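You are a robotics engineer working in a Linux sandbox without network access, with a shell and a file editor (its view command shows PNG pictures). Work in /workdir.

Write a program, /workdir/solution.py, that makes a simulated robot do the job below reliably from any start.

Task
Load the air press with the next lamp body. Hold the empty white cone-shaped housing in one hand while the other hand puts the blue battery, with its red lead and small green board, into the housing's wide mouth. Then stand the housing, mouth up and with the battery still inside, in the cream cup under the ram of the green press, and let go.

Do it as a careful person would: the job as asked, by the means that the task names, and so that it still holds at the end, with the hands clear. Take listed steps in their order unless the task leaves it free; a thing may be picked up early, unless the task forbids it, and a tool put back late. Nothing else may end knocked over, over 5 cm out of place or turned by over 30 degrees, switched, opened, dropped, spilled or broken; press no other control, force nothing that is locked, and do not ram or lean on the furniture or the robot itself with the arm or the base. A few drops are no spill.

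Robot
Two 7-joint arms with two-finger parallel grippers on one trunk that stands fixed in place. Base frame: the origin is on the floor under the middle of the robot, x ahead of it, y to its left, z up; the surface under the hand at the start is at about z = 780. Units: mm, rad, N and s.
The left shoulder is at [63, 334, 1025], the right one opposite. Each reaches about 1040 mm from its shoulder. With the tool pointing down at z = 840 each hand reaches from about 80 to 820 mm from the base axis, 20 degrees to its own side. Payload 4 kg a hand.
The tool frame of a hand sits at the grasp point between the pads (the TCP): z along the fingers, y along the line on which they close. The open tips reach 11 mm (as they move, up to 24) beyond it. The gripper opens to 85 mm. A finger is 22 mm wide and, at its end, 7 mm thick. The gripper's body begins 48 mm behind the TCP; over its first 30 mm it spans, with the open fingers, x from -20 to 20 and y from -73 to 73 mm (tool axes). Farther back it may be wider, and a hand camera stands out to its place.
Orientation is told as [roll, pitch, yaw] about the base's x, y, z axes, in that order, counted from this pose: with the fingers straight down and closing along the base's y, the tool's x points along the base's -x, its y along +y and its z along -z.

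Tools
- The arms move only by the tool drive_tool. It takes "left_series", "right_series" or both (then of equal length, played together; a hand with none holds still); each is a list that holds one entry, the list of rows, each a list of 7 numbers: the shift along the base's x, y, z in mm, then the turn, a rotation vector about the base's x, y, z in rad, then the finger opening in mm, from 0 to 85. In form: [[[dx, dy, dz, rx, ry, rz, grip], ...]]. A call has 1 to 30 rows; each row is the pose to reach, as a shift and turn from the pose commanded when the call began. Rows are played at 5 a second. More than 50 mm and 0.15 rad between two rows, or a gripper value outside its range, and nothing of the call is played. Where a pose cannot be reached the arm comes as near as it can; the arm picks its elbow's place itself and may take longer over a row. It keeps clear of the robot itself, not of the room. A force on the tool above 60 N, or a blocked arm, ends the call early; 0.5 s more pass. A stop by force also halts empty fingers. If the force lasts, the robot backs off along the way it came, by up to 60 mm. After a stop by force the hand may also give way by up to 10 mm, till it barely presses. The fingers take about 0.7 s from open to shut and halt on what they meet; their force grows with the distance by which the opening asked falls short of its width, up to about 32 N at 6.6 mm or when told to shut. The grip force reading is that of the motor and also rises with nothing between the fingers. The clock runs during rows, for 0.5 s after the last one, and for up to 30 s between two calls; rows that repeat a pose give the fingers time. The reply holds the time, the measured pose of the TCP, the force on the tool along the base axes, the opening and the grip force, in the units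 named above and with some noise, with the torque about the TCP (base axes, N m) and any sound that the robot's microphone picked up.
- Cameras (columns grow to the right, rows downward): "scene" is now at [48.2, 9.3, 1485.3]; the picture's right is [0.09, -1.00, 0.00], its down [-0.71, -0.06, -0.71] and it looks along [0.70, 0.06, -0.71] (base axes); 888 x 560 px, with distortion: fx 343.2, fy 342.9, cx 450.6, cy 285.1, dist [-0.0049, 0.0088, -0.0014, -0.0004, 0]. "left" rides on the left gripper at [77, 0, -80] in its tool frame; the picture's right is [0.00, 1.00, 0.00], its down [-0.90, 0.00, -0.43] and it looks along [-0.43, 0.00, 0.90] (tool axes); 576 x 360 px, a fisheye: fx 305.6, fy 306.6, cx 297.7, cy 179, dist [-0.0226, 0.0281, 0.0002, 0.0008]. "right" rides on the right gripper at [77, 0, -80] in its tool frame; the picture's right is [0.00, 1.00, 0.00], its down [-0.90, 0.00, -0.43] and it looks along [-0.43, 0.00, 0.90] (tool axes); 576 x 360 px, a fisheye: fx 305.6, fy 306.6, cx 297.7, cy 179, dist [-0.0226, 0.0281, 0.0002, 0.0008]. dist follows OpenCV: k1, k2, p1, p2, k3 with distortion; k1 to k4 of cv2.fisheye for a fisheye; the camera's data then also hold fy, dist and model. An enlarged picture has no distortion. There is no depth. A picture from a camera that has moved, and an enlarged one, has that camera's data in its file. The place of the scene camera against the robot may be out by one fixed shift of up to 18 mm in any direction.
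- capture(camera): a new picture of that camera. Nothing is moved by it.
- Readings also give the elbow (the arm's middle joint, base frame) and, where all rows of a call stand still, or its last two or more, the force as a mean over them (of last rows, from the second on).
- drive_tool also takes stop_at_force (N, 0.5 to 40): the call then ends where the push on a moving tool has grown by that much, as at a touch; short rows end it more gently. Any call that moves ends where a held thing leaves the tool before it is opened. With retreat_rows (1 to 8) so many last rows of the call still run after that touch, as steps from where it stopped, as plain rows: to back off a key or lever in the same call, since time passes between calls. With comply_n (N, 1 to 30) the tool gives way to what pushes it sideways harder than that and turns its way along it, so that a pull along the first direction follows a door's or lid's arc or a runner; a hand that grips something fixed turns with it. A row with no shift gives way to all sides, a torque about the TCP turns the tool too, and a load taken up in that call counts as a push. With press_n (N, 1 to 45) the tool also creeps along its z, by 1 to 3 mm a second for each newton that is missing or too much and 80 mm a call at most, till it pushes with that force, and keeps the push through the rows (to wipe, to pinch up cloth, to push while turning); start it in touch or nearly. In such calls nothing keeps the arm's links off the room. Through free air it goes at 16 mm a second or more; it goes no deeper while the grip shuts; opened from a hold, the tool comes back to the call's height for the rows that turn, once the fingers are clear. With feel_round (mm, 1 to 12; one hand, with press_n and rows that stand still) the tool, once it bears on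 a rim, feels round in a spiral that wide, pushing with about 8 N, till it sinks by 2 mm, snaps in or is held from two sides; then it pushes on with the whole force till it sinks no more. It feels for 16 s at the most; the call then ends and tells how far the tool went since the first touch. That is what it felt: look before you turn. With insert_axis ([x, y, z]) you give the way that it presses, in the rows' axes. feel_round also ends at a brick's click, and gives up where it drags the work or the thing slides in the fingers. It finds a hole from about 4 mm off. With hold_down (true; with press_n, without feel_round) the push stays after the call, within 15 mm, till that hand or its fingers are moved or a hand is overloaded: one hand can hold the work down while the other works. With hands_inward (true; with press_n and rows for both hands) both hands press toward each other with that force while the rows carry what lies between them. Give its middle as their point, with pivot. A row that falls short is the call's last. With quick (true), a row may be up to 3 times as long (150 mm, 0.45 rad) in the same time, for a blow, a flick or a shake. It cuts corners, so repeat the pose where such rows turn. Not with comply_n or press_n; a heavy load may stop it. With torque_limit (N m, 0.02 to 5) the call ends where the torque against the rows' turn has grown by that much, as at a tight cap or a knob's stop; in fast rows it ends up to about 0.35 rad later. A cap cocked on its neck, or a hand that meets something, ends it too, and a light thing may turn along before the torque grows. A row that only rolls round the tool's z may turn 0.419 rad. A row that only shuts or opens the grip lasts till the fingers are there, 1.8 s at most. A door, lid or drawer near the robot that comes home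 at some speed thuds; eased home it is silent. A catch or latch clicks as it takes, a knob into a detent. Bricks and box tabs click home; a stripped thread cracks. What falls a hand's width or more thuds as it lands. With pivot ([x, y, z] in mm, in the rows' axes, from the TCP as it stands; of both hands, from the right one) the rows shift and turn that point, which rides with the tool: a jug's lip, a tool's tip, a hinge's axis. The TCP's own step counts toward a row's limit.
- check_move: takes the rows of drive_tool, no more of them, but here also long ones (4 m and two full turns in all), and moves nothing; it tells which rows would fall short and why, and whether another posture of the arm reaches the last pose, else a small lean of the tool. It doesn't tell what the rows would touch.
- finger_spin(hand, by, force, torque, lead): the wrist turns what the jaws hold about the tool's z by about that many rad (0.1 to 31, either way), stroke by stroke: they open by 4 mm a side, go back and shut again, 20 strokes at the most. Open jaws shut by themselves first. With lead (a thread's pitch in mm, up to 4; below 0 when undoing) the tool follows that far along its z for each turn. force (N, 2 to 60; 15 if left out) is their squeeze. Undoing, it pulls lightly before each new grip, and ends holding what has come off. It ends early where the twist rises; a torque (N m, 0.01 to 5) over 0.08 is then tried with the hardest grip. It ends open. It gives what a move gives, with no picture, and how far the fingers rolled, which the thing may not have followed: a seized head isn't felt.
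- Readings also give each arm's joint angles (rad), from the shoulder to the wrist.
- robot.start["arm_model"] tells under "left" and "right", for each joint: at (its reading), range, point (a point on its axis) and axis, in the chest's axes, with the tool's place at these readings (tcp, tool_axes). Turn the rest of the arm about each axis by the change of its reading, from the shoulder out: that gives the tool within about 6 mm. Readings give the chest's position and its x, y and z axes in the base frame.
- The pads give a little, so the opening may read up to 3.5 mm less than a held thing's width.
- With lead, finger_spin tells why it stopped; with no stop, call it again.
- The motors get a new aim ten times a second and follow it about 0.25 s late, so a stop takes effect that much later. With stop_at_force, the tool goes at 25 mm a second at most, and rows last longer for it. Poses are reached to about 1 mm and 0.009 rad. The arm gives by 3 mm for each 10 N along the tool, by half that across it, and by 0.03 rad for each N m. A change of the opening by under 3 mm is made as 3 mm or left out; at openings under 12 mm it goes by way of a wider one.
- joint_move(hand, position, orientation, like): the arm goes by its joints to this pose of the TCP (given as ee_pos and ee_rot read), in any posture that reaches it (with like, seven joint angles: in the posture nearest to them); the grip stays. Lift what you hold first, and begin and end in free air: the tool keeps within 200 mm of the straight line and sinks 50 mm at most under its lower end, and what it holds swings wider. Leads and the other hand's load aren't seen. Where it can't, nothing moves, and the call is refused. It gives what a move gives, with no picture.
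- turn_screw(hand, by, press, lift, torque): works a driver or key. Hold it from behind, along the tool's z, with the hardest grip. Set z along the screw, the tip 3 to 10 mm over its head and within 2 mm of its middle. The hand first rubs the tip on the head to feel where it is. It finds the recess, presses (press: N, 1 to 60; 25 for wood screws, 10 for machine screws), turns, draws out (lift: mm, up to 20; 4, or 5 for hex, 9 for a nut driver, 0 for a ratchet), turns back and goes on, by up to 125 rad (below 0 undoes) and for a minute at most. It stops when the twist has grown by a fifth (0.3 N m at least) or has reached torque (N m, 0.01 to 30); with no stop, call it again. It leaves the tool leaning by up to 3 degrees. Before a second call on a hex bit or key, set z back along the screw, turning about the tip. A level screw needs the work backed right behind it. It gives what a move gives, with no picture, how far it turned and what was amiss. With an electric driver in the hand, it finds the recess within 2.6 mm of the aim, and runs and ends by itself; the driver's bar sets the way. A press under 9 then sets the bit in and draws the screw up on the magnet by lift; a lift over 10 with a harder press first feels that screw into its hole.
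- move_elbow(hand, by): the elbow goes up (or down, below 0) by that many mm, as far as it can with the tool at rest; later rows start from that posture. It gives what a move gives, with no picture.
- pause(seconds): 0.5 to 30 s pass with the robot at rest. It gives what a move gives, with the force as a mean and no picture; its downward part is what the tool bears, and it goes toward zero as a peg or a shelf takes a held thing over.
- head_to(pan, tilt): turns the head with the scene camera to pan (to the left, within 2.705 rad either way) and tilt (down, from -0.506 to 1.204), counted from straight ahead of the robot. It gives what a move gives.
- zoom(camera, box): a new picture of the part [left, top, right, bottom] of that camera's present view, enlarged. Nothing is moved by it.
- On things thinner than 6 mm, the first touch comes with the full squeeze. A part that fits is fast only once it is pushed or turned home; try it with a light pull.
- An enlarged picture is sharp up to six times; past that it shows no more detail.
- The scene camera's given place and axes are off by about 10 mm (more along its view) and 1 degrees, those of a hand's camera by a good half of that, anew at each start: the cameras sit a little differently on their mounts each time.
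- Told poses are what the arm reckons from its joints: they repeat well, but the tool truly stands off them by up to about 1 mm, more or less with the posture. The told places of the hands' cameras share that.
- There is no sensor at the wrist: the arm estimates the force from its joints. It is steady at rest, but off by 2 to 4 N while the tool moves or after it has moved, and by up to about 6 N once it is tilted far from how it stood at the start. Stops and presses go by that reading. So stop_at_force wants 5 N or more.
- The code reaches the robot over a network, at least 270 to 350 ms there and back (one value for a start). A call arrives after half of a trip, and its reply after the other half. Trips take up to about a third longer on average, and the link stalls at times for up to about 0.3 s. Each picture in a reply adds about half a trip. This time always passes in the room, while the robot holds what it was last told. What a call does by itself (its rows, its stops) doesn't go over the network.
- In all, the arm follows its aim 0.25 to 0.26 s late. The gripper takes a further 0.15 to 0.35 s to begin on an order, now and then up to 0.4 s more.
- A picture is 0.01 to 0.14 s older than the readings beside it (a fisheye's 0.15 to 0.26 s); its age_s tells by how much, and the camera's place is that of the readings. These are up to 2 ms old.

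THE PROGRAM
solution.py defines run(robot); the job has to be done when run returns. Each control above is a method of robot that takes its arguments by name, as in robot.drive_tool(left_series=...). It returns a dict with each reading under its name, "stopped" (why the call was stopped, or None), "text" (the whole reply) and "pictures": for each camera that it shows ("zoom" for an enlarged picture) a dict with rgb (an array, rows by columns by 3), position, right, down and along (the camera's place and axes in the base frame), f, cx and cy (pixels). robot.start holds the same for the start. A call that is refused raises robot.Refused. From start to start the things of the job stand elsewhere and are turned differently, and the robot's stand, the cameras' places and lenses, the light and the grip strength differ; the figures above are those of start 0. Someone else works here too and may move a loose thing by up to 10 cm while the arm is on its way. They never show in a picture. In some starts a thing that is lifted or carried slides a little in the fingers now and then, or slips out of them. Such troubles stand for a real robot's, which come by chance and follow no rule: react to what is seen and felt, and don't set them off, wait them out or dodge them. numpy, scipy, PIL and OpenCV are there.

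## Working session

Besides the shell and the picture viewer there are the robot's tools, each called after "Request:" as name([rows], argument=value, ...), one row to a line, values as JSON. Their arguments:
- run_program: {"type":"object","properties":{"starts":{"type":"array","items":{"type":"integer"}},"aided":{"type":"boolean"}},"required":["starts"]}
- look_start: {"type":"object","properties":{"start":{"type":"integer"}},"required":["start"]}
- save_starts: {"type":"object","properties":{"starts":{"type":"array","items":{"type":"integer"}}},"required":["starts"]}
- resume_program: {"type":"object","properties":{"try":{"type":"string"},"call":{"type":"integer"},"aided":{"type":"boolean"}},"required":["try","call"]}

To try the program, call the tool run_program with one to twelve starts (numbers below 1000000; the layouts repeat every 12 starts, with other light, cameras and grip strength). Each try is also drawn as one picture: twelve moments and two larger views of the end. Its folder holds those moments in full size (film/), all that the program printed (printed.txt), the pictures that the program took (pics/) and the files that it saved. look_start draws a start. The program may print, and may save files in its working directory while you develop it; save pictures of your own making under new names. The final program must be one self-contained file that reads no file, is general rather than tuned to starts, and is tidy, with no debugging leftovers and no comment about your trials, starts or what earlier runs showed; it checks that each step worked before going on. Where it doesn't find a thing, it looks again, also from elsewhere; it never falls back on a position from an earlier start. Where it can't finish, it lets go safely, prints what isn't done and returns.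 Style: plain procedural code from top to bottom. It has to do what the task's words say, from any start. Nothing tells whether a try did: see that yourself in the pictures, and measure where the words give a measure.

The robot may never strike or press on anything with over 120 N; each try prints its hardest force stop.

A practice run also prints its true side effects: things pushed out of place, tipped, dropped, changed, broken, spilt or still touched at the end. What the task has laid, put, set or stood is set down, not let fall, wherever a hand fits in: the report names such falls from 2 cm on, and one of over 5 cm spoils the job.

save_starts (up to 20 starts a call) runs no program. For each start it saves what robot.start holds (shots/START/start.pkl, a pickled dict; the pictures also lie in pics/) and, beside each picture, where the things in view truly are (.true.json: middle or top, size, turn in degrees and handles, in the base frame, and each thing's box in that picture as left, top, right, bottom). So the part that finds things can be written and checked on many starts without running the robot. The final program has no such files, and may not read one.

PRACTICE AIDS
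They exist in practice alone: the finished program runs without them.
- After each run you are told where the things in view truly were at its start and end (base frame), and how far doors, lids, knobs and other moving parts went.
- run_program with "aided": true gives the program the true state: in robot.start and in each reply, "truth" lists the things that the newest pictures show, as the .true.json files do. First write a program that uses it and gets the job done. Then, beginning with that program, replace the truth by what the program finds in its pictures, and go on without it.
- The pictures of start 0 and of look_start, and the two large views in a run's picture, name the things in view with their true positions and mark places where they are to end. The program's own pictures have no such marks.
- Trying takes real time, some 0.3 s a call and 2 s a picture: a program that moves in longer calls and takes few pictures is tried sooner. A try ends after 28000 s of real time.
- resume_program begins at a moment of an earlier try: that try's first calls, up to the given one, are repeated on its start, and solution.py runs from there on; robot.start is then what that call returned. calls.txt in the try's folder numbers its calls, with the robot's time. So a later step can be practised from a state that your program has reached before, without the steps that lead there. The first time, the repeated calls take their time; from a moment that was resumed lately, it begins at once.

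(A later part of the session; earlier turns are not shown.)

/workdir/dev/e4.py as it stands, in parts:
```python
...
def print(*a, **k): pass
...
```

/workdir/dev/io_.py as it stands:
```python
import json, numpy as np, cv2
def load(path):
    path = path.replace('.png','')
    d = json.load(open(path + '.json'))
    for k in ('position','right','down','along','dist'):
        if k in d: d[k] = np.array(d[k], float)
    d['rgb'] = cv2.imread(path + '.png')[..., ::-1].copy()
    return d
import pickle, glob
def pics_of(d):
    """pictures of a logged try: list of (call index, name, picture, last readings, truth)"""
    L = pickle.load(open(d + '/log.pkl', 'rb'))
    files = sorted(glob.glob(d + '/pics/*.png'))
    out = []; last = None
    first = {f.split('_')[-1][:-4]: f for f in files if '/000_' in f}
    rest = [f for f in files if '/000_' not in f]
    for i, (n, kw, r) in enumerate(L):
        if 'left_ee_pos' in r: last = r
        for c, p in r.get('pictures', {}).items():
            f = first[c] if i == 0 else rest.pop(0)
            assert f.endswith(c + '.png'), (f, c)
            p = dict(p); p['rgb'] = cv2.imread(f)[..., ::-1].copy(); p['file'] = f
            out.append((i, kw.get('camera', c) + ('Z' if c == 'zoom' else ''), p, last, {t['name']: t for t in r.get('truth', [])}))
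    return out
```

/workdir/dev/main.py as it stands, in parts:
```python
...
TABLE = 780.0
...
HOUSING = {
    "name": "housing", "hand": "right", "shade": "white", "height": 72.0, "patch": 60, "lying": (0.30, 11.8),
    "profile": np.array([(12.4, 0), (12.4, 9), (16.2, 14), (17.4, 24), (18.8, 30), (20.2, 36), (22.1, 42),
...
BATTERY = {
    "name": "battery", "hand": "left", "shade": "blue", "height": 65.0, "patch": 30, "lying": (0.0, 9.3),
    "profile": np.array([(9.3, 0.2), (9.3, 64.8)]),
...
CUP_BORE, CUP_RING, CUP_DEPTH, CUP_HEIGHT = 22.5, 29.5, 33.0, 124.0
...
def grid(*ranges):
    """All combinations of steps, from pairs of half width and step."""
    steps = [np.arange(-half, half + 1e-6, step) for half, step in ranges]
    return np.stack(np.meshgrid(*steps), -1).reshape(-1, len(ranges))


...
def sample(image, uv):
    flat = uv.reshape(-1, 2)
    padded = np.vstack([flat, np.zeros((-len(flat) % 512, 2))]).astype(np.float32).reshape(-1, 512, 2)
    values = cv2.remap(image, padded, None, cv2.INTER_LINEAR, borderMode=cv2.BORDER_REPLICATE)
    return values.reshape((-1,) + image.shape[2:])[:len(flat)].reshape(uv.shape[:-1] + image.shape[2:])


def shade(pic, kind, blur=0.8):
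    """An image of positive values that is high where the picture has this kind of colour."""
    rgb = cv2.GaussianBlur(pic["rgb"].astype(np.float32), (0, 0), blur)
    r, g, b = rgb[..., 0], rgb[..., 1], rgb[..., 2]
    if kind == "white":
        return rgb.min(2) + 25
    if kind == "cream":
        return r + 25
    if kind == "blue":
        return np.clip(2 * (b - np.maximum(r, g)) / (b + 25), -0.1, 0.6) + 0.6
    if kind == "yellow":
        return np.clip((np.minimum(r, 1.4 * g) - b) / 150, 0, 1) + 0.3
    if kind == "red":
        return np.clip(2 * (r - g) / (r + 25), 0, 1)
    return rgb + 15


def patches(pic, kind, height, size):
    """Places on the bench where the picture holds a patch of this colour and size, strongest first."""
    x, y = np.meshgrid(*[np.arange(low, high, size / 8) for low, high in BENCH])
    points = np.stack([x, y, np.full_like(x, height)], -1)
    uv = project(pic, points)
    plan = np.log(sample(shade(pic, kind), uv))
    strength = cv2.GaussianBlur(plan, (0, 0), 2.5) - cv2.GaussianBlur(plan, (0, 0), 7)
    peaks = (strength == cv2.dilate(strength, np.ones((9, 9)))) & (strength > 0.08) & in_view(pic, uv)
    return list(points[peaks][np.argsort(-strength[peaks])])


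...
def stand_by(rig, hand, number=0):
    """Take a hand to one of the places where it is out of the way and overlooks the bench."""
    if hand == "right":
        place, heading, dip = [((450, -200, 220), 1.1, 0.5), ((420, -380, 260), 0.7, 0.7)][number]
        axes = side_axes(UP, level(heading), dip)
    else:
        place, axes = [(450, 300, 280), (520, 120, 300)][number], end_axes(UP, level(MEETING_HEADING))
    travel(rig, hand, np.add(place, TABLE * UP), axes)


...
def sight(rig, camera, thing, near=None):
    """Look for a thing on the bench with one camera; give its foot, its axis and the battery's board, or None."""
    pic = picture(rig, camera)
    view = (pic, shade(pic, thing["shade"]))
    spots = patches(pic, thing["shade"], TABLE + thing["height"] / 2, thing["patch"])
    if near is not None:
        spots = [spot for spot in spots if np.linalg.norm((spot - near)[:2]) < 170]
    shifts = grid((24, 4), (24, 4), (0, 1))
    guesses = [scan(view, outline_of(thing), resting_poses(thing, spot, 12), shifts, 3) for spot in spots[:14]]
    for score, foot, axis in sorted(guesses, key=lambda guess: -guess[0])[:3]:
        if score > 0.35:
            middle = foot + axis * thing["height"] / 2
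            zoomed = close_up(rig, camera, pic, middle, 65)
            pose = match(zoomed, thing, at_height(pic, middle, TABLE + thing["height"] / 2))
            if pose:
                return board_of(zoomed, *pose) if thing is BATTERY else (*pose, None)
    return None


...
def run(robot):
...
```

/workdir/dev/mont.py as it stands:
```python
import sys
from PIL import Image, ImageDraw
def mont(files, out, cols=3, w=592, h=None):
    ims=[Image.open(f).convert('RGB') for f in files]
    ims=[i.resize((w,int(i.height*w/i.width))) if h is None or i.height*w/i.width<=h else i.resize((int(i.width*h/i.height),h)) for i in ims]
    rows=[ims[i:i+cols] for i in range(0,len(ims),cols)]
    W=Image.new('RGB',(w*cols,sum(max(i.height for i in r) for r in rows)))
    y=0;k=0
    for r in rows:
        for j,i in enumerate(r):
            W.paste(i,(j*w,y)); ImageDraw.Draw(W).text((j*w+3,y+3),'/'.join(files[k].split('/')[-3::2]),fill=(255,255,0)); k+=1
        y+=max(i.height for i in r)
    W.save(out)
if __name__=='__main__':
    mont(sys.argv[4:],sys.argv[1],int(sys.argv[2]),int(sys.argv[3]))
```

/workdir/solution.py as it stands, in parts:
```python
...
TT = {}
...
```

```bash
def find_cup(rig):
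    """The middle of the cup's mouth. The press is told by the yellow box of its button."""
    for number, pan in enumerate((-0.1, -0.5, -0.3)):
        stand_by(rig, "right", number % 2)
        rig["robot"].head_to(pan=pan, tilt=0.8)
        pic = picture(rig, "scene")
        for box in patches(pic, "yellow", TABLE + CUP_HEIGHT, 60)[:2]:
            mouth = cup_near(rig, "scene", pic, box, 220)
            mouth = None if mouth is None else measure_cup(rig, mouth)
            if mouth is not None:
                return mouth
    raise Stuck("the cup of the press was not found")


def see_rim(rig, expected, axis=UP):
    """The housing's foot and axis, from its rim near an expected point, and whether the battery is in it."""
    axes = tool(rig, "right")[1]
    narrow = SQUEEZED_RIM if holds(rig, HOUSING) else RIM

    def outline(centre, way, eye):
        return oval(centre, way, eye, RIM, narrow, axes[:, 1])

    pic = close_up(rig, "right", picture(rig, "right"), expected, 52)
    view = (pic, shade(pic, "white"))
    poses = [(expected, turned(tip * axes[:, 1]) @ axis) for tip in (0, -0.12, 0.12, -0.25, 0.25)]
    _, centre, axis = scan(view, outline, poses, grid((12, 1), (5, 1), (14, 1)) @ axes.T, 0.6)
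    centre, axis, support = fit([view], outline, centre, axis, 0.1, (2, 1.5, 1, 0.7))
    if support < 0.7:
        return None
    inside = np.vstack([oval(centre, axis, pic["position"], radius)[0] for radius in range(4, 32, 3)])
    blue = np.mean(sample(shade(pic, "blue"), project(pic, inside)) > 1.15)
    return centre - HOUSING["height"] * axis, axis, blue > 0.01


def carried(rig, thing):
    """Where a held thing is, if it lies in the hand as it was last seen."""
    tcp, axes = tool(rig, thing["hand"])
    foot, axis = rig["in hand"][thing["name"]]
    return tcp + axes @ foot, axes @ axis


def note_in_hand(rig, thing, foot, axis):
    tcp, axes = tool(rig, thing["hand"])
    rig["in hand"][thing["name"]] = ((foot - tcp) @ axes, axis @ axes)


def check_housing(rig):
    """Measure how the housing lies in the right hand. Tells whether it is there, and notes if it is loaded."""
    for _ in range(2):
        if not holds(rig, HOUSING):
            return False
        foot, axis = carried(rig, HOUSING)
        seen = see_rim(rig, foot + HOUSING["height"] * axis, axis)
        if seen:
            note_in_hand(rig, HOUSING, *seen[:2])
            rig["loaded"] = seen[2]
            return True
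        move(rig, "right", tool(rig, "right")[0] + 10 * UP)
    put_back(rig, HOUSING)
    return False


def check_battery(rig):
    """Measure with both hands' cameras how the battery lies in the left hand. Tells whether it is there."""
    if not holds(rig, BATTERY):
        return False
    foot, axis = carried(rig, BATTERY)
    tcp, axes = tool(rig, "left")
    pics = [close_up(rig, camera, picture(rig, camera), foot + 25 * axis, 60) for camera in ("left", "right")]
    views = [(pic, shade(pic, "blue")) for pic in pics]
    tips = [turned(tip * axes[:, 1]) for tip in np.arange(-0.4, 0.41, 0.1)]
    poses = [(tcp + tip @ (foot - tcp), tip @ axis) for tip in tips]
    _, foot, axis = scan(views[0], outline_of(BATTERY), poses, grid((12, 2), (4, 1), (14, 2)) @ axes.T, 1)
    foot, axis, support = fit(views, outline_of(BATTERY), foot, axis, 0.1, (6, 4, 2.5, 1.5, 1))
    if support < 0.35:
        put_back(rig, BATTERY)
        return False
    note_in_hand(rig, BATTERY, foot, axis)
    return True


# ---------------------------------------------------------------- the steps

def grips(thing, foot, axis, board):
    """The ways to grip a thing, best first."""
    standing = axis[2] > 0.7
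    if thing is HOUSING:
        forwards = [level(heading) for heading in np.arange(0.5, 1.9, 0.05)]
        return [(foot + 63 * axis, side_axes(axis, forward))
                for forward in (forwards if standing else [unit(axis[2] * axis - UP)])]
    if not standing:
        leaning = [end_axes(axis, UP, lean) for lean in (0.9, 1.1, 1.3)]
        return [(foot + 53 * axis + 17 * axes[:, 2] / axes[2, 2], axes) for axes in leaning]
    edge = np.cross(UP, board)
    ways = [(side, np.zeros(3)) for side in sorted((board, -board), key=lambda side: -side[1])]
    ways += [(side, 3 * board) for side in sorted((edge, -edge), key=lambda side: side[0])]
    return [(foot + 70 * UP + 3 * side + offset, end_axes(UP, side)) for side, offset in ways]


def choose_grip(thing, seen):
    for place, axes in grips(thing, *seen):
        if all(in_reach(thing["hand"], place - back * axes[:, 2], axes) for back in (0, 55)):
            return place, axes
    raise Stuck("the %s is out of reach" % thing["name"])


def approach(rig, thing, seen):
    """Bring the open fingers round a thing, looking again at each stage.

    Gives whether they are round it, and the newest sighting.
    """
    hand = thing["hand"]
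    for stage, tolerance in (("lookout", 45), ("close", 12), ("round", 6)):
        place, axes = choose_grip(thing, seen)
        if stage == "lookout":
            there = travel(rig, hand, nearest_in_reach(hand, place + axes @ thing["lookout"], axes), axes)
        elif stage == "close":
            there = move(rig, hand, place - 55 * axes[:, 2], axes)
        else:
            rig["grip"][hand] = float(thing["ready"])
            there = move(rig, hand, place, axes, step=10, stop_at_force=10)
        before, seen = seen, sight(rig, hand, thing, seen[0])
        if not (there and seen and np.linalg.norm(seen[0] - before[0]) < tolerance and seen[1] @ before[1] > 0.9
                and np.trace(choose_grip(thing, seen)[1].T @ axes) > 2.8):
            if stage != "lookout":
                move(rig, hand, nearest_in_reach(hand, place - 55 * axes[:, 2], axes), axes)
                move(rig, hand, nearest_in_reach(hand, place + axes @ thing["lookout"], axes), axes)
            return False, seen
    return True, seen


def take(rig, thing):
    """Pick a thing off the bench and lift it a little."""
    hand, seen = thing["hand"], None
    for _ in range(7):
        if rig["grip"][hand] != OPEN:
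            set_grip(rig, hand, OPEN)
        round_it, seen = approach(rig, thing, seen or find(rig, thing))
        if not round_it:
            continue
        set_grip(rig, hand, thing["shut"])
        note_in_hand(rig, thing, *seen[:2])
        rig["taken from"][thing["name"]] = tool(rig, hand)
        move(rig, hand, tool(rig, hand)[0] + 30 * UP, step=10)
        if holds(rig, thing):
            return
        set_grip(rig, hand, OPEN)
        stand_by(rig, hand)
        seen = None
    raise Stuck("the %s could not be picked up" % thing["name"])


def put_back(rig, thing):
    """Set a held thing down where it was taken from, and draw the hand away."""
    hand = thing["hand"]
    place, axes = rig["taken from"][thing["name"]]
    travel(rig, hand, place + 30 * UP, axes)
    move(rig, hand, place, axes, step=2, stop_at_force=6)
    set_grip(rig, hand, thing["ready"])
    move(rig, hand, nearest_in_reach(hand, tool(rig, hand)[0] - 70 * axes[:, 2], axes), step=15)


def upright_at(rig, thing, foot, heading):
    """The hand's pose that has the held thing upright on this foot, with the jaws square to the heading."""
    held_foot, held_axis = rig["in hand"][thing["name"]]
    axes = (side_axes if thing is HOUSING else end_axes)(UP, level(heading))
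    axes = righting(axes @ held_axis) @ axes
    return foot - axes @ held_foot, axes


def hold_out(rig, foot):
    """Hold the housing upright, low over the bench, with the hand to the right of it."""
    place, axes = upright_at(rig, HOUSING, foot, MEETING_HEADING)
    if tool(rig, "right")[1][2, 0] > 0.8 and tool(rig, "right")[0][2] < TABLE + 130:
        move(rig, "right", place, axes)
    else:
        travel(rig, "right", place, axes)


def room_below(rig):
    """How far the left hand may sink before the battery nears the housing's floor or a finger its wall."""
    tcp, axes = tool(rig, "left")
    floor = carried(rig, HOUSING)[0]
    half = rig["now"]["left_width"] / 2 + 10
    fingers = tcp + (grid((11, 11), (half, half), (30, 5)) - [0, 0, 7]) @ axes.T - floor
    wall = np.interp(np.linalg.norm(fingers[:, :2], axis=1) + 2.5, *HOUSING["profile"][:-1].T, right=74)
    return min((fingers[:, 2] - wall).min(), carried(rig, BATTERY)[0][2] - floor[2] - 8)


def load_battery(rig):
    """Lower the held battery into the held housing and let it go. Tells whether it is then inside."""
    hold_out(rig, MEETING)
    over = MEETING + (HOUSING["height"] + 15) * UP
    place, axes = upright_at(rig, BATTERY, over, MEETING_HEADING)
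    travel(rig, "left", place + 90 * level(MEETING_HEADING), axes)
    if not (holds(rig, BATTERY) and check_housing(rig)):
        return False
    move(rig, "right", *upright_at(rig, HOUSING, MEETING, MEETING_HEADING))
    for _ in range(3):
        move(rig, "left", *upright_at(rig, BATTERY, over, MEETING_HEADING))
        if not (check_battery(rig) and holds(rig, HOUSING)):
            return False
        foot, axis = carried(rig, BATTERY)
        if np.linalg.norm(foot - over) < 4 and axis[2] > 0.997:
            break
    move(rig, "left", *upright_at(rig, BATTERY, over, MEETING_HEADING))
    move(rig, "left", tool(rig, "left")[0] - room_below(rig) * UP, step=5, stop_at_force=6)
    in_mouth = carried(rig, BATTERY)[0][2] < MEETING[2] + 32 and holds(rig, HOUSING)
    if in_mouth and holds(rig, BATTERY):
        set_grip(rig, "left", rig["now"]["left_width"] + 5)
    move(rig, "left", np.r_[tool(rig, "left")[0][:2], place[2]], step=12)
    move(rig, "left", place + 150 * level(MEETING_HEADING) + 20 * UP)
    return check_housing(rig) and rig["loaded"]


def lower_into_cup(rig, mouth):
    """Lower the housing till it stands on the cup's floor. Where it meets the socket's edge, try beside that."""
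    seat = mouth - CUP_DEPTH * UP
    offsets = [np.zeros(3)] + [1.8 * level(PRESS_HEADING + angle) for angle in np.array([0, 3, 1, 4, 2, 5]) * np.pi / 3]
    for offset in offsets + offsets[:1]:
        move(rig, "right", *upright_at(rig, HOUSING, seat + offset + 15 * UP, PRESS_HEADING), step=5, stop_at_force=8)
        move(rig, "right", *upright_at(rig, HOUSING, seat + offset - 1.5 * UP, PRESS_HEADING), step=1, stop_at_force=5)
        if not holds(rig, HOUSING) or carried(rig, HOUSING)[0][2] < seat[2] + 4:
            return


def stand_in_cup(rig, mouth):
    """Stand the loaded housing in the cup and let go. Tells whether it then stands there with the battery."""
    forward = level(PRESS_HEADING)
    over, seat = mouth + 14 * UP, mouth - CUP_DEPTH * UP
    place, axes = upright_at(rig, HOUSING, over - 120 * forward, PRESS_HEADING)
    move(rig, "right", np.r_[tool(rig, "right")[0][:2] + 0.3 * (place - tool(rig, "right")[0])[:2], place[2]])
    if holds(rig, HOUSING):
        move(rig, "right", place, axes)
    for _ in range(3):
        for foot in (over - 50 * forward, over):
            if holds(rig, HOUSING):
                move(rig, "right", *upright_at(rig, HOUSING, foot, PRESS_HEADING), step=15)
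            if not (check_housing(rig) and rig["loaded"]):
                move(rig, "right", place, axes)
                return False
        move(rig, "right", *upright_at(rig, HOUSING, over, PRESS_HEADING))
        lower_into_cup(rig, mouth)
        set_grip(rig, "right", OPEN)
        move(rig, "right", tool(rig, "right")[0] - 70 * forward + 15 * UP, step=15)
        seen = see_rim(rig, seat + (HOUSING["height"] + 3) * UP)
        if not seen or (seen[0][2] < seat[2] + 4 and seen[1][2] > 0.995 and seen[2]):
            move(rig, "right", place - 30 * forward, axes)
            return bool(seen)
        move(rig, "right", seen[0] + 63 * seen[1], side_axes(UP, forward), step=10, stop_at_force=10)
        set_grip(rig, "right", HOUSING["shut"])
        note_in_hand(rig, HOUSING, *seen[:2])
        move(rig, "right", np.r_[tool(rig, "right")[0][:2], place[2]], step=10)
    move(rig, "right", place, axes)
    raise Stuck("the housing does not go down into the cup")


def do_job(rig):
    stand_by(rig, "left")
    mouth = find_cup(rig)
    stand_by(rig, "right")
    for _ in range(8):
        if not holds(rig, HOUSING):
            stand_by(rig, "left")
            take(rig, HOUSING)
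        hold_out(rig, MEETING)
        if not check_housing(rig):
            continue
        if not rig["loaded"]:
            if not holds(rig, BATTERY):
                take(rig, BATTERY)
            if not load_battery(rig):
                continue
        stand_by(rig, "left")
        if stand_in_cup(rig, mouth):
            return
    raise Stuck("the housing or the battery kept leaving the hand")


def run(robot):
    rig = {"robot": robot, "now": dict(robot.start), "grip": {"left": float(OPEN), "right": float(OPEN)},
           "mount": {"left": [], "right": []}, "in hand": {}, "taken from": {}, "loaded": False}
    try:
        do_job(rig)
        print("The housing stands in the cup of the press with the battery inside.")
    except (Stuck, robot.Refused) as trouble:
        print("Not done: the loaded housing does not stand in the press, as %s." % trouble)
        for thing in (BATTERY, HOUSING):
            if holds(rig, thing):
                put_back(rig, thing)
                stand_by(rig, thing["hand"])
E
cat > dev/t7.py <<'E'
import sys,time; sys.path.insert(0,'dev')
from io_ import *
import main as M, numpy as np, pickle
np.set_printoptions(precision=1,suppress=True,linewidth=200)
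def fakezoom(pic,centre,radius):
    return pic
M.close_up=lambda rig,cam,pic,c,r: pic
for run in [f'runs/006_start{s}' for s in range(1,13)]:
    P={(i,n):(p,l,t) for i,n,p,l,t in pics_of(run)}
    pic,l,t=P[4,'scene']
    out=[]
    for th,nm in ((M.HOUSING,'fitted housing'),(M.BATTERY,'battery')):
        t0=time.time()
        sp=M.patches(pic,th['shade'],780+th['height']/2,th['patch'])
        C=np.array(t[nm]['centre']); d=[np.linalg.norm((s-C)[:2]) for s in sp]
        view=(pic,M.shade(pic,th['shade']))
        g=[M.scan(view,M.outline_of(th),M.resting_poses(th,s,12),M.grid((24,4),(24,4),(0,1)),3) for s in sp[:14]]
        k=int(np.argmin(d)); sc=[x[0] for x in g]
        out+=[f'{nm[:3]} n{len(sp)} rank{k} d{d[k]:.0f} score {sc[k]:.2f} up{g[k][2][2]:.1f} other {max([0]+sc[:k]+sc[k+1:]):.2f} t{time.time()-t0:.1f} |']
    y=M.patches(pic,'yellow',904,60); N=np.array(P[6,'right'][2]['press nest']['top'])
    print(run,*out,[ (b-N)[:2].round() for b in y[:3]])
E
python3 dev/t7.py
```

```text
runs/006_start1 fit n30 rank3 d41 score 0.56 up0.3 other 0.58 t0.8 | bat n1 rank0 d19 score 0.96 up1.0 other 0.00 t0.1 | [array([-138.,  134.]), array([ 154., -204.]), array([266., -92.])]
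runs/006_start2 fit n34 rank2 d68 score 0.64 up0.3 other 0.59 t0.8 | bat n13 rank0 d6 score 0.94 up1.0 other 0.94 t0.5 | [array([-148.,  131.]), array([ 122., -214.]), array([-21.,  11.])]
runs/006_start3 fit n26 rank2 d40 score 0.57 up0.3 other 0.59 t0.8 | bat n1 rank0 d10 score 1.00 up1.0 other 0.00 t0.1 | [array([-146.,  126.]), array([ 124., -196.]), array([222., -84.])]
runs/006_start4 fit n28 rank3 d51 score 0.65 up0.3 other 0.60 t0.8 | bat n1 rank0 d25 score 0.99 up1.0 other 0.00 t0.1 | [array([-166.,  124.]), array([  96., -214.]), array([ 216., -124.])]
runs/006_start5 fit n28 rank4 d36 score 0.68 up0.3 other 0.59 t0.8 | bat n3 rank1 d13 score 1.00 up1.0 other 1.00 t0.1 | [array([-154.,  118.]), array([ 109., -212.]), array([206., -99.])]
runs/006_start6 fit n30 rank6 d23 score 1.00 up1.0 other 0.66 t0.8 | bat n9 rank0 d43 score 0.99 up1.0 other 0.22 t0.4 | [array([-176.,  111.]), array([  79., -219.]), array([ 169., -106.])]
runs/006_start7 fit n35 rank2 d58 score 0.62 up0.3 other 0.66 t0.8 | bat n6 rank1 d12 score 0.93 up1.0 other 0.95 t0.2 | [array([-151.,  136.]), array([ 119., -202.]), array([-24.,  16.])]
runs/006_start8 fit n39 rank2 d46 score 0.71 up0.3 other 0.53 t0.8 | bat n5 rank1 d16 score 0.97 up1.0 other 0.99 t0.2 | [array([-171.,  121.]), array([ 106., -209.]), array([-28.,  16.])]
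runs/006_start9 fit n30 rank7 d11 score 0.68 up0.3 other 0.61 t0.8 | bat n9 rank0 d48 score 1.00 up1.0 other 0.25 t0.4 | [array([ 266., -176.]), array([-191.,  138.]), array([  49., -176.])]
runs/006_start10 fit n28 rank3 d70 score 0.62 up0.3 other 0.60 t0.8 | bat n2 rank0 d10 score 0.97 up1.0 other 0.11 t0.1 | [array([-146.,  126.]), array([ 124., -204.]), array([229., -92.])]
runs/006_start11 fit n30 rank5 d95 score 0.54 up0.3 other 0.63 t0.8 | bat n14 rank0 d16 score 0.95 up1.0 other 0.37 t0.6 | [array([-124.,  136.]), array([ 146., -224.]), array([ 266., -156.])]
runs/006_start12 fit n42 rank3 d67 score 0.63 up0.3 other 0.65 t0.8 | bat n2 rank0 d17 score 0.98 up1.0 other 0.98 t0.1 | [array([-151.,  111.]), array([ 112., -226.]), array([-16.,  -2.])]
```

```bash
cd /workdir; python3 - <<'E'
s=open('dev/main.py').read()
s=s.replace('''    plan = np.log(sample(shade(pic, kind), uv))
    strength = cv2.GaussianBlur(plan, (0, 0), 2.5) - cv2.GaussianBlur(plan, (0, 0), 7)
''','''    disc = cv2.getStructuringElement(cv2.MORPH_ELLIPSE, (5, 5))
    plan = cv2.morphologyEx(np.log(sample(shade(pic, kind), uv)), cv2.MORPH_OPEN, disc)
    strength = cv2.GaussianBlur(plan, (0, 0), 2) - cv2.GaussianBlur(plan, (0, 0), 6)
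''')
s=s.replace('"patch": 60','"patch": 72').replace('"patch": 30','"patch": 20')
s=s.replace("(np.minimum(r, 1.4 * g) - b) / 150","(np.minimum(r, 1.4 * g) - 2 * b) / 120")
s=s.replace('TABLE + CUP_HEIGHT, 60)','TABLE + CUP_HEIGHT, 50)')
open('dev/main.py','w').write(s)
s=open('dev/t7.py').read()
s=s.replace("t{time.time()-t0:.1f} |'","at {[(x[1]-C)[:2].round() for x in g if x[0]>0.7]} t{time.time()-t0:.1f} |'").replace("904,60","904,50").replace("print(run,*out,[ (b-N)[:2].round() for b in y[:3]])","print(run[-7:],*[o.replace('array','') for o in out],*[(b-N)[:2].round() for b in y[:2]])")
open('dev/t7.py','w').write(s)
E
python3 dev/t7.py
```

```text
_start1 fit n26 rank2 d42 score 0.56 up0.3 other 0.60 at [] t0.8 | bat n2 rank0 d21 score 0.93 up1.0 other 0.96 at [([ 9., 23.]), ([14., 22.])] t0.1 | [-145.  140.]
_start2 fit n25 rank2 d67 score 0.62 up0.3 other 0.60 at [] t0.8 | bat n9 rank0 d19 score 0.95 up1.0 other 0.92 at [([ 6., -4.]), ([ 8., -4.])] t0.4 | [-157.  127.]
_start3 fit n23 rank3 d32 score 1.00 up1.0 other 0.60 at [([7., 2.])] t0.8 | bat n3 rank0 d20 score 0.96 up1.0 other 0.99 at [([4., 8.]), ([6., 8.])] t0.1 | [-151.  134.]
_start4 fit n23 rank3 d25 score 0.80 up1.0 other 0.62 at [([-7., -7.])] t0.8 | bat n2 rank1 d11 score 0.97 up1.0 other 0.96 at [([-8., -8.]), ([-6., -9.])] t0.1 | [-176.  127.]
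_start5 fit n23 rank3 d27 score 1.00 up1.0 other 0.61 at [([ 2., -7.])] t0.8 | bat n2 rank1 d18 score 1.00 up1.0 other 0.96 at [([ -1., -11.]), ([ 2., -9.])] t0.1 | [-157.  121.]
_start6 fit n23 rank5 d16 score 1.00 up1.0 other 0.68 at [([-20., -15.])] t0.8 | bat n9 rank1 d17 score 0.99 up1.0 other 0.96 at [([-25., -21.]), ([-20., -19.])] t0.4 | [-182.  115.]
_start7 fit n19 rank2 d38 score 0.64 up0.3 other 0.66 at [] t0.8 | bat n6 rank1 d16 score 0.93 up1.0 other 0.93 at [([-8.,  4.]), ([-9.,  1.])] t0.2 | [-151.  146.]
_start8 fit n27 rank2 d31 score 0.63 up0.3 other 0.58 at [] t0.8 | bat n6 rank1 d15 score 0.96 up1.0 other 0.94 at [([-24.,   6.]), ([-14.,  11.])] t0.3 | [-176.  115.]
_start9 fit n21 rank7 d17 score 1.00 up1.0 other 0.60 at [([-34.,  -2.])] t0.8 | bat n7 rank1 d28 score 0.98 up1.0 other 1.00 at [([-41.,  -6.]), ([-40.,  -5.])] t0.3 | [ 268. -173.] [-195.  140.]
start10 fit n22 rank2 d49 score 0.59 up0.3 other 0.63 at [] t0.7 | bat n2 rank0 d18 score 0.96 up1.0 other 0.97 at [([6., 8.]), ([9., 8.])] t0.1 | [-151.  134.]
start11 fit n17 rank5 d68 score 0.54 up0.3 other 0.62 at [] t0.7 | bat n14 rank0 d7 score 0.87 up1.0 other 0.82 at [([29., -1.]), ([28., -4.])] t0.5 | [-132.  140.]
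start12 fit n24 rank3 d55 score 0.64 up0.3 other 0.65 at [] t0.8 | bat n2 rank1 d25 score 0.98 up1.0 other 0.96 at [([ -2., -11.]), ([ 5., -9.])] t0.1 | [-157.  115.]
```

```bash
cd /workdir; python3 dev/mont.py /tmp/m.png 2 888 runs/006_start{1,11,9,2}/pics/005_scene.png
```

```text
(no output)
```

View /tmp/m.png

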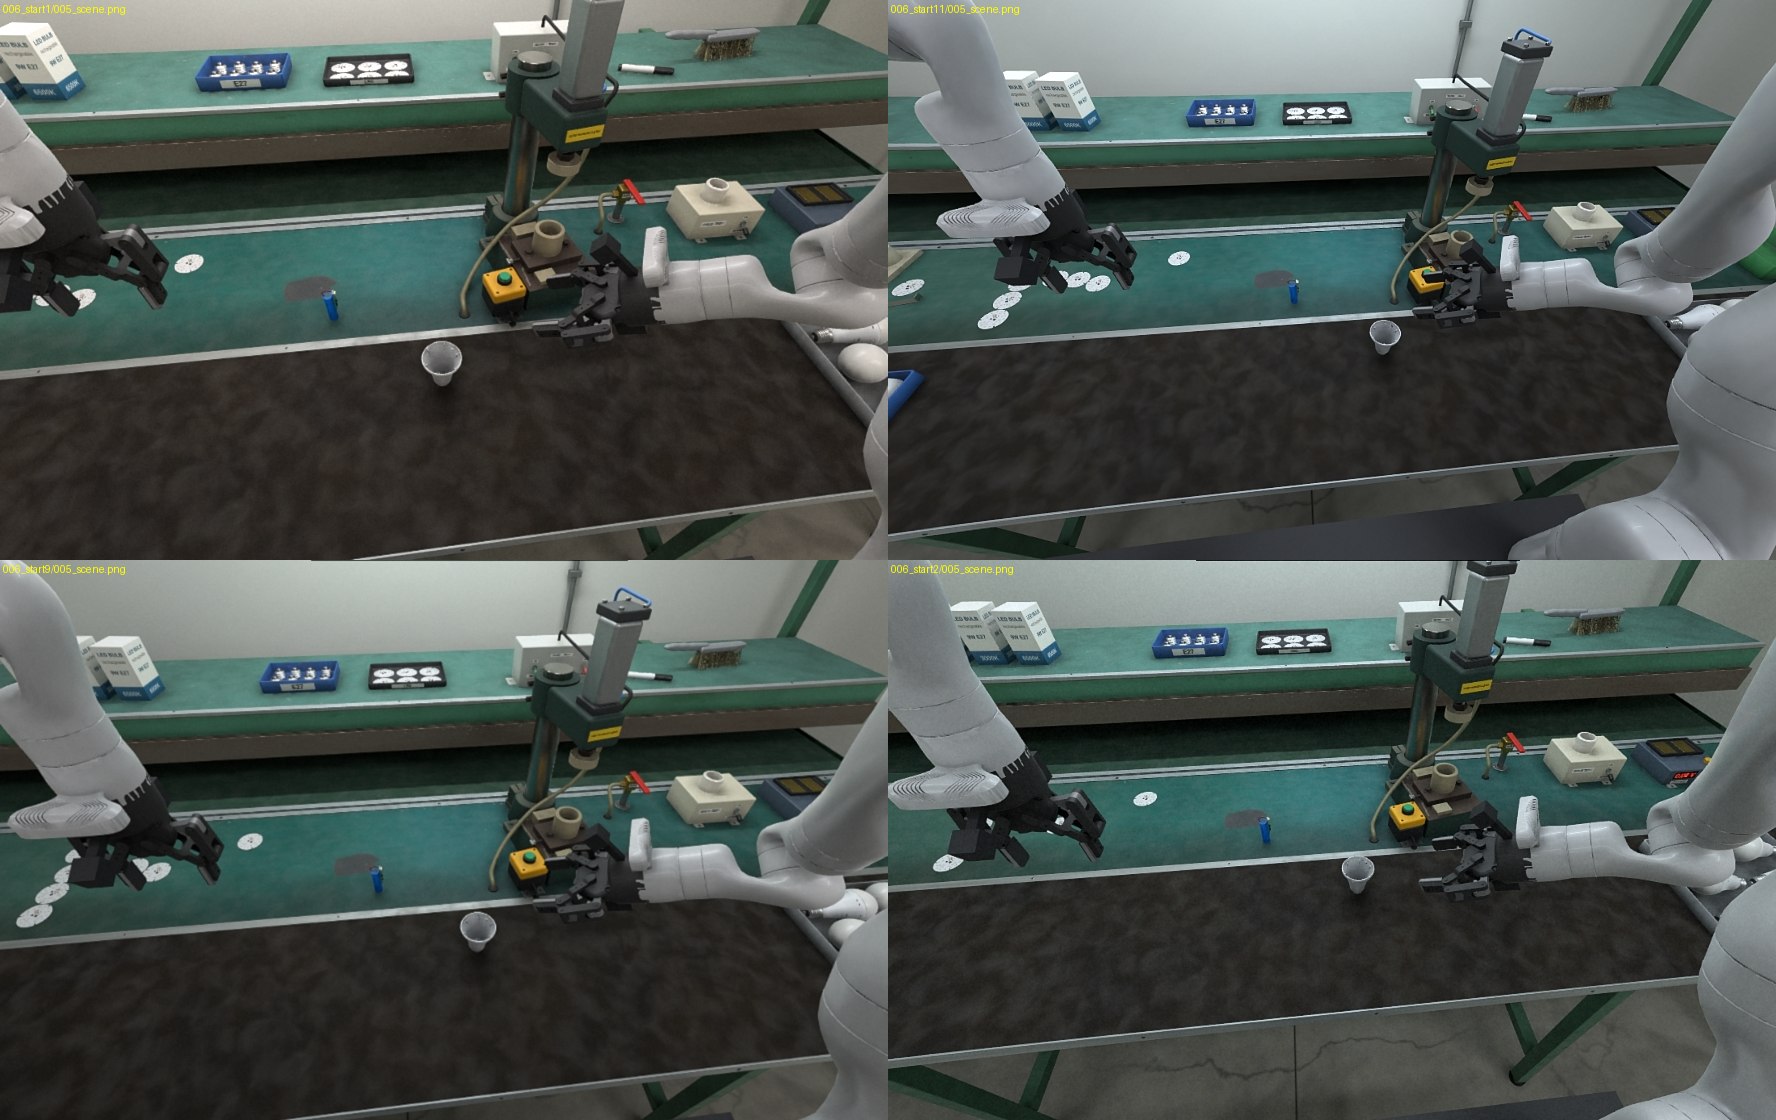

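```bash
cd /workdir; python3 - <<'E'
s=open('dev/main.py').read()
s=s.replace('''spots = patches(pic, thing["shade"], TABLE + thing["height"] / 2, thing["patch"])''','''spots = patches(pic, thing["shade"], TABLE + 0.6 * thing["height"], thing["patch"])''')
s=s.replace("shifts = grid((24, 4), (24, 4), (0, 1))","shifts = grid((44, 4), (44, 4), (0, 1))")
s=s.replace('TABLE + CUP_HEIGHT, 50)[:2]','TABLE + CUP_HEIGHT, 30)[:3]')
s=s.replace('[((450, -200, 220), 1.1, 0.5), ((420, -380, 260), 0.7, 0.7)]','[((420, -300, 220), 1.0, 0.5), ((450, -120, 260), 1.2, 0.7)]')
open('dev/main.py','w').write(s)
s=open('dev/t7.py').read()
s=s.replace("904,50","904,30").replace("780+th['height']/2","780+.6*th['height']").replace("(24,4),(24,4)","(44,4),(44,4)")
open('dev/t7.py','w').write(s)
E
python3 dev/t7.py
cat > dev/logw.py <<'E'


# ---- dev logging
import pickle, functools, traceback
LOG = []; TXT = []; TT = {}
def _strip(x):
    y = dict(x); y['pictures'] = {c: {k: v for k, v in p.items() if k != 'rgb'} for c, p in x.get('pictures', {}).items()}
    return y
def _f(x):
    if isinstance(x, dict): return x.get('name', 'pic' if 'rgb' in x else 'rig')
    if isinstance(x, np.ndarray):
        if x.ndim == 2: return 'R(z%s x%s)' % (_f(x[:, 2]), _f(x[:, 0])) if x.shape == (3, 3) else 'arr'
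        return '[' + ' '.join(('%.1f' if abs(x).max() > 1.5 else '%.3f') % v for v in x) + ']'
    if isinstance(x, (tuple, list)): return '(' + ', '.join(_f(v) for v in x) + ')'
    if isinstance(x, (float, np.floating)): return '%.2f' % x
    return str(x)
class Proxy:
    def __init__(s, r): s.r = r; s.start = r.start; s.Refused = r.Refused; LOG.append(('start', {}, _strip(r.start)))
    def __getattr__(s, n):
        def f(**kw):
            x = getattr(s.r, n)(**kw); LOG.append((n, kw, _strip(x)))
            for t in x.get('truth', []): TT[t['name']] = t
            if n in ('drive_tool', 'joint_move'):
                h = kw.get('hand') or ('left' if 'left_series' in kw else 'right')
                TXT.append('  #%d %.0fs %s %s %s w%s g%s F%s q%s %s %s | %s' % (len(LOG) - 1, x['clock'], n[:5], h, x[h + '_ee_pos'], x[h + '_width'], x[h + '_grasp_force'], x[h + '_wrist_force'], ' '.join('%.1f' % q for q in x[h + '_joint angles']), 'STOP ' + x['stopped'] if x['stopped'] else '', [l for l in x['text'].split('\n') if 'sound' in l or 'hear' in l or 'short' in l] or '', ' '.join('%s%s t%s' % (k[0], TT[k]['centre'], TT[k].get('tilt')) for k in ('fitted housing', 'battery') if k in TT)))
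            return x
        return f
def _wrap(name):
    g = globals()[name]
    def w(*a, **k):
        r = g(*a, **k)
        if name == 'fit': TXT.append('      fit#%d %s' % (len(LOG) - 1, _f(r)))
        else: TXT.append('%s#%d %s -> %s' % (name, len(LOG) - 1, _f([x for x in a if not (isinstance(x, dict) and 'name' not in x)]), _f(r)))
        return r
    globals()[name] = w
for _n in 'fit sight cup_near see_rim check_battery approach room_below load_battery stand_in_cup put_back'.split(): _wrap(_n)
_run = run
def run(robot):
    try: _run(Proxy(robot))
    except Exception: TXT.append(traceback.format_exc()); raise
    finally:
        pickle.dump(LOG, open('log.pkl', 'wb')); open('log.txt', 'w').write('\n'.join(TXT) + '\n')
E
cat dev/main.py dev/logw.py > solution.py
```

```text
_start1 fit n25 rank2 d33 score 0.97 up1.0 other 0.60 at [([11., 12.])] t1.4 | bat n2 rank0 d24 score 0.98 up1.0 other 1.00 at [([12., 24.]), ([14., 24.])] t0.2 | [-138.  111.] [-108.  156.]
_start2 fit n24 rank2 d58 score 0.80 up1.0 other 0.60 at [([13., -2.])] t1.4 | bat n9 rank0 d26 score 0.94 up1.0 other 0.93 at [([ 7., -4.]), ([ 8., -4.])] t0.7 | [-156.  108.] [-126.  146.]
_start3 fit n23 rank3 d31 score 1.00 up1.0 other 0.60 at [([7., 3.])] t1.3 | bat n3 rank1 d20 score 0.99 up1.0 other 0.99 at [([7., 6.]), ([6., 6.])] t0.2 | [-150.  107.] [-120.  148.]
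_start4 fit n25 rank2 d20 score 0.97 up1.0 other 0.64 at [([-11.,  -6.])] t1.4 | bat n2 rank1 d7 score 0.96 up1.0 other 0.98 at [([-4., -8.]), ([-3., -9.])] t0.2 | [-174.  101.] [-144.  142.]
_start5 fit n24 rank3 d27 score 1.00 up1.0 other 0.65 at [([ 2., -7.])] t1.3 | bat n2 rank1 d12 score 1.00 up1.0 other 1.00 at [([  2., -10.]), ([ 2., -8.])] t0.2 | [-157.   96.] [-131.  137.]
_start6 fit n22 rank4 d25 score 1.00 up1.0 other 0.79 at [([-21., -16.]), ([386., 524.])] t1.4 | bat n8 rank1 d22 score 0.96 up1.0 other 0.99 at [([-20., -20.]), ([-20., -18.])] t0.6 | [-184.   92.] [-157.  134.]
_start7 fit n18 rank3 d26 score 0.88 up1.0 other 0.65 at [([-2., -1.])] t1.3 | bat n6 rank1 d11 score 0.94 up1.0 other 0.99 at [([-2.,  4.]), ([-10.,   1.])] t0.4 | [-155.  110.] [-132.  155.]
_start8 fit n31 rank2 d22 score 0.82 up1.0 other 0.58 at [([-15.,   3.])] t1.4 | bat n4 rank1 d13 score 0.98 up1.0 other 1.00 at [([-16.,  10.]), ([-17.,   8.])] t0.3 | [-178.  102.] [-148.  147.]
_start9 fit n21 rank5 d17 score 1.00 up1.0 other 0.71 at [([250., 739.]), ([-34.,  -2.])] t1.3 | bat n6 rank1 d35 score 0.97 up1.0 other 0.98 at [([-44.,  -8.]), ([-43.,  -5.])] t0.4 | [-198.  120.] [-172.  157.]
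start10 fit n25 rank4 d31 score 0.99 up1.0 other 0.63 at [([7., 7.])] t1.4 | bat n2 rank0 d22 score 0.97 up1.0 other 0.97 at [([10.,  8.]), ([8., 8.])] t0.2 | [-150.  107.] [-120.  152.]
start11 fit n17 rank4 d51 score 0.99 up1.0 other 0.81 at [([344., 789.]), ([ 25., -10.]), ([ 461., -366.])] t1.3 | bat n14 rank0 d6 score 0.92 up1.0 other 0.85 at [([34., -1.]), ([24., -4.])] t1.0 | [-105.  144.] [-142.  136.]
start12 fit n25 rank3 d46 score 0.86 up1.0 other 0.67 at [([  4., -11.])] t1.3 | bat n2 rank1 d21 score 0.98 up1.0 other 0.97 at [([  4., -10.]), ([ 4., -9.])] t0.2 | [-158.   92.] [-128.  134.]
```

Request:
run_program(starts=[20,21,23], aided=true)

```text
start 20: the program ran to its end; ended at 49 s after 23 calls; force stops 0; side effects: none; picture: runs/008_start20/film.png
truly, at the start (base frame, mm): fitted housing middle [580.0, 0.0, 816.0], turned -90.0 degrees; battery middle [750.0, 200.0, 812.0], turned -90.0 degrees; press nest top [826.0, -246.0, 871.0], turned -78.0 degrees
truly, at the end (base frame, mm): fitted housing middle [580.0, 0.0, 816.0], turned -90.0 degrees; battery middle [750.0, 200.0, 812.0], turned -90.0 degrees; press nest top [826.0, -246.0, 871.0], turned -78.0 degrees; green press button middle [746.0, -141.0, 857.0], slid to -0.0 (shut 0.0, open 5.0); thin nylon block middle [755.0, -228.0, 840.0], turned -78.0 degrees; press ram middle [826.0, -246.0, 1079.0], slid to 0.0 (shut 0.0, open 105.0); driver board middle [750.0, 188.0, 834.0], turned to 0.0 degrees (shut 0.0, open 170.0); air hose middle [883.0, -216.0, 913.0]
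truly, parts that move: driver board turns from 0 (shut) to 170 (open) degrees: 0 at the start, 0 to 0 on the way, 0 at the end; green press button slides from 0 (shut) to 5 (open) mm: -0 at the start, -0 to -0 on the way, -0 at the end; press ram slides from 0 (shut) to 105 (open) mm: 0 at the start, 0 to 0 on the way, 0 at the end; battery lead turns from 0 (shut) to 110 (open) degrees: 0.3 at the start, 0.3 to 0.3 on the way, 0.3 at the end; battery lead turns from 0 (shut) to 110 (open) degrees: 0.2 at the start, 0.2 to 0.2 on the way, 0.2 at the end; red air valve lever turns from 0 (shut) to 90 (open) degrees: 0 at the start, 0 to 0 on the way, 0 at the end
Not done: the loaded housing does not stand in the press, as it found no way there; nothing moved.

start 21: the program ran to its end; ended at 145 s after 93 calls; force stops 0; side effects: none; picture: runs/008_start21/film.png
truly, at the start (base frame, mm): fitted housing middle [480.0, -100.0, 816.0], turned -90.0 degrees; battery middle [650.0, 100.0, 812.0], turned -90.0 degrees; press nest top [726.0, -346.0, 871.0], turned -78.0 degrees; driver board middle [650.0, 88.0, 834.0], turned to 0.0 degrees (shut 0.0, open 170.0); press ram middle [726.0, -346.0, 1079.0], slid to 0.0 (shut 0.0, open 105.0); green press button middle [646.0, -241.0, 857.0], slid to -0.0 (shut 0.0, open 5.0)
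truly, at the end (base frame, mm): fitted housing middle [726.0, -346.0, 907.0], turned -133.0 degrees; battery middle [721.0, -347.0, 909.0], turned -162.0 degrees; press nest top [726.0, -346.0, 871.0], turned -78.0 degrees; battery lead middle [706.0, -354.0, 946.0], turned to 0.1 degrees (shut 0.0, open 110.0); battery lead middle [715.0, -354.0, 949.0], turned to 1.0 degrees (shut 0.0, open 110.0); driver board middle [707.0, -352.0, 928.0], turned to 1.5 degrees (shut 0.0, open 170.0); battery lead middle [724.0, -351.0, 949.0], turned to -1.1 degrees (shut 0.0, open 110.0); battery lead middle [725.0, -347.0, 945.0], turned to 0.7 degrees (shut 0.0, open 110.0); thin nylon block middle [655.0, -328.0, 840.0], turned -78.0 degrees; press ram middle [726.0, -346.0, 1079.0], slid to 0.0 (shut 0.0, open 105.0); green press button middle [646.0, -241.0, 857.0], slid to -0.0 (shut 0.0, open 5.0); air hose middle [783.0, -316.0, 913.0]; thick nylon block middle [783.0, -316.0, 848.0], turned -78.0 degrees; red air valve lever middle [855.0, -580.0, 885.0], turned to 0.0 degrees (shut 0.0, open 90.0)
truly, parts that move: driver board turns from 0 (shut) to 170 (open) degrees: 0 at the start, 0 to 1.5 on the way, 1.5 at the end; press ram slides from 0 (shut) to 105 (open) mm: 0 at the start, 0 to 0 on the way, 0 at the end; green press button slides from 0 (shut) to 5 (open) mm: -0 at the start, -0 to -0 on the way, -0 at the end; battery lead turns from 0 (shut) to 110 (open) degrees: 0.3 at the start, 0.3 to 0.3 on the way, 0.3 at the end; battery lead turns from 0 (shut) to 110 (open) degrees: -0 at the start, -0 to -0 on the way, -0 at the end; battery lead turns from 0 (shut) to 110 (open) degrees: 0.2 at the start, 0.2 to 0.2 on the way, 0.2 at the end; red air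 valve lever turns from 0 (shut) to 90 (open) degrees: 0 at the start, 0 to 0 on the way, 0 at the end; battery lead turns from 0 (shut) to 110 (open) degrees: 0 at the start, 0 to 0 on the way, 0 at the end
The housing stands in the cup of the press with the battery inside.

start 23: the program ran to its end; ended at 308 s after 177 calls; force stops 0; side effects: none; picture: runs/008_start23/film.png
truly, at the start (base frame, mm): fitted housing middle [480.0, -150.0, 816.0], turned -90.0 degrees; battery middle [650.0, 50.0, 812.0], turned -90.0 degrees; press nest top [726.0, -396.0, 871.0], turned -78.0 degrees; press ram middle [726.0, -396.0, 1079.0], slid to 0.0 (shut 0.0, open 105.0); green press button middle [646.0, -291.0, 857.0], slid to -0.0 (shut 0.0, open 5.0); driver board middle [650.0, 38.0, 834.0], turned to 0.0 degrees (shut 0.0, open 170.0); thin nylon block middle [655.0, -378.0, 840.0], turned -78.0 degrees
truly, at the end (base frame, mm): fitted housing middle [469.0, -175.0, 802.0], turned -43.0 degrees; battery middle [466.0, -180.0, 798.0], turned -119.0 degrees; press nest top [726.0, -396.0, 871.0], turned -78.0 degrees; battery lead middle [453.0, -216.0, 810.0], turned to -0.6 degrees (shut 0.0, open 110.0); battery lead middle [451.0, -211.0, 811.0], turned to -3.0 degrees (shut 0.0, open 110.0); battery lead middle [452.0, -218.0, 801.0], turned to 2.9 degrees (shut 0.0, open 110.0); driver board middle [455.0, -200.0, 789.0], turned to 0.4 degrees (shut 0.0, open 170.0); green press button middle [646.0, -291.0, 857.0], slid to -0.0 (shut 0.0, open 5.0); thin nylon block middle [655.0, -378.0, 840.0], turned -78.0 degrees; press ram middle [726.0, -396.0, 1079.0], slid to 0.0 (shut 0.0, open 105.0); air hose middle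 [783.0, -366.0, 913.0]; thick nylon block middle [783.0, -366.0, 848.0], turned -78.0 degrees
truly, parts that move: press ram slides from 0 (shut) to 105 (open) mm: 0 at the start, 0 to 0 on the way, 0 at the end; green press button slides from 0 (shut) to 5 (open) mm: -0 at the start, -0 to -0 on the way, -0 at the end; driver board turns from 0 (shut) to 170 (open) degrees: 0 at the start, -3.6 to 1 on the way, 0.4 at the end; battery lead turns from 0 (shut) to 110 (open) degrees: 0.3 at the start, 0.3 to 0.3 on the way, 0.3 at the end; battery lead turns from 0 (shut) to 110 (open) degrees: -0 at the start, -0 to -0 on the way, -0 at the end; battery lead turns from 0 (shut) to 110 (open) degrees: 0.2 at the start, 0.2 to 0.2 on the way, 0.2 at the end; red air valve lever turns from 0 (shut) to 90 (open) degrees: 0 at the start, 0 to 0 on the way, 0 at the end; battery lead turns from 0 (shut) to 110 (open) degrees: 0 at the start, 0 to 0 on the way, 0 at the end
Not done: the loaded housing does not stand in the press, as the housing could not be picked up.
```

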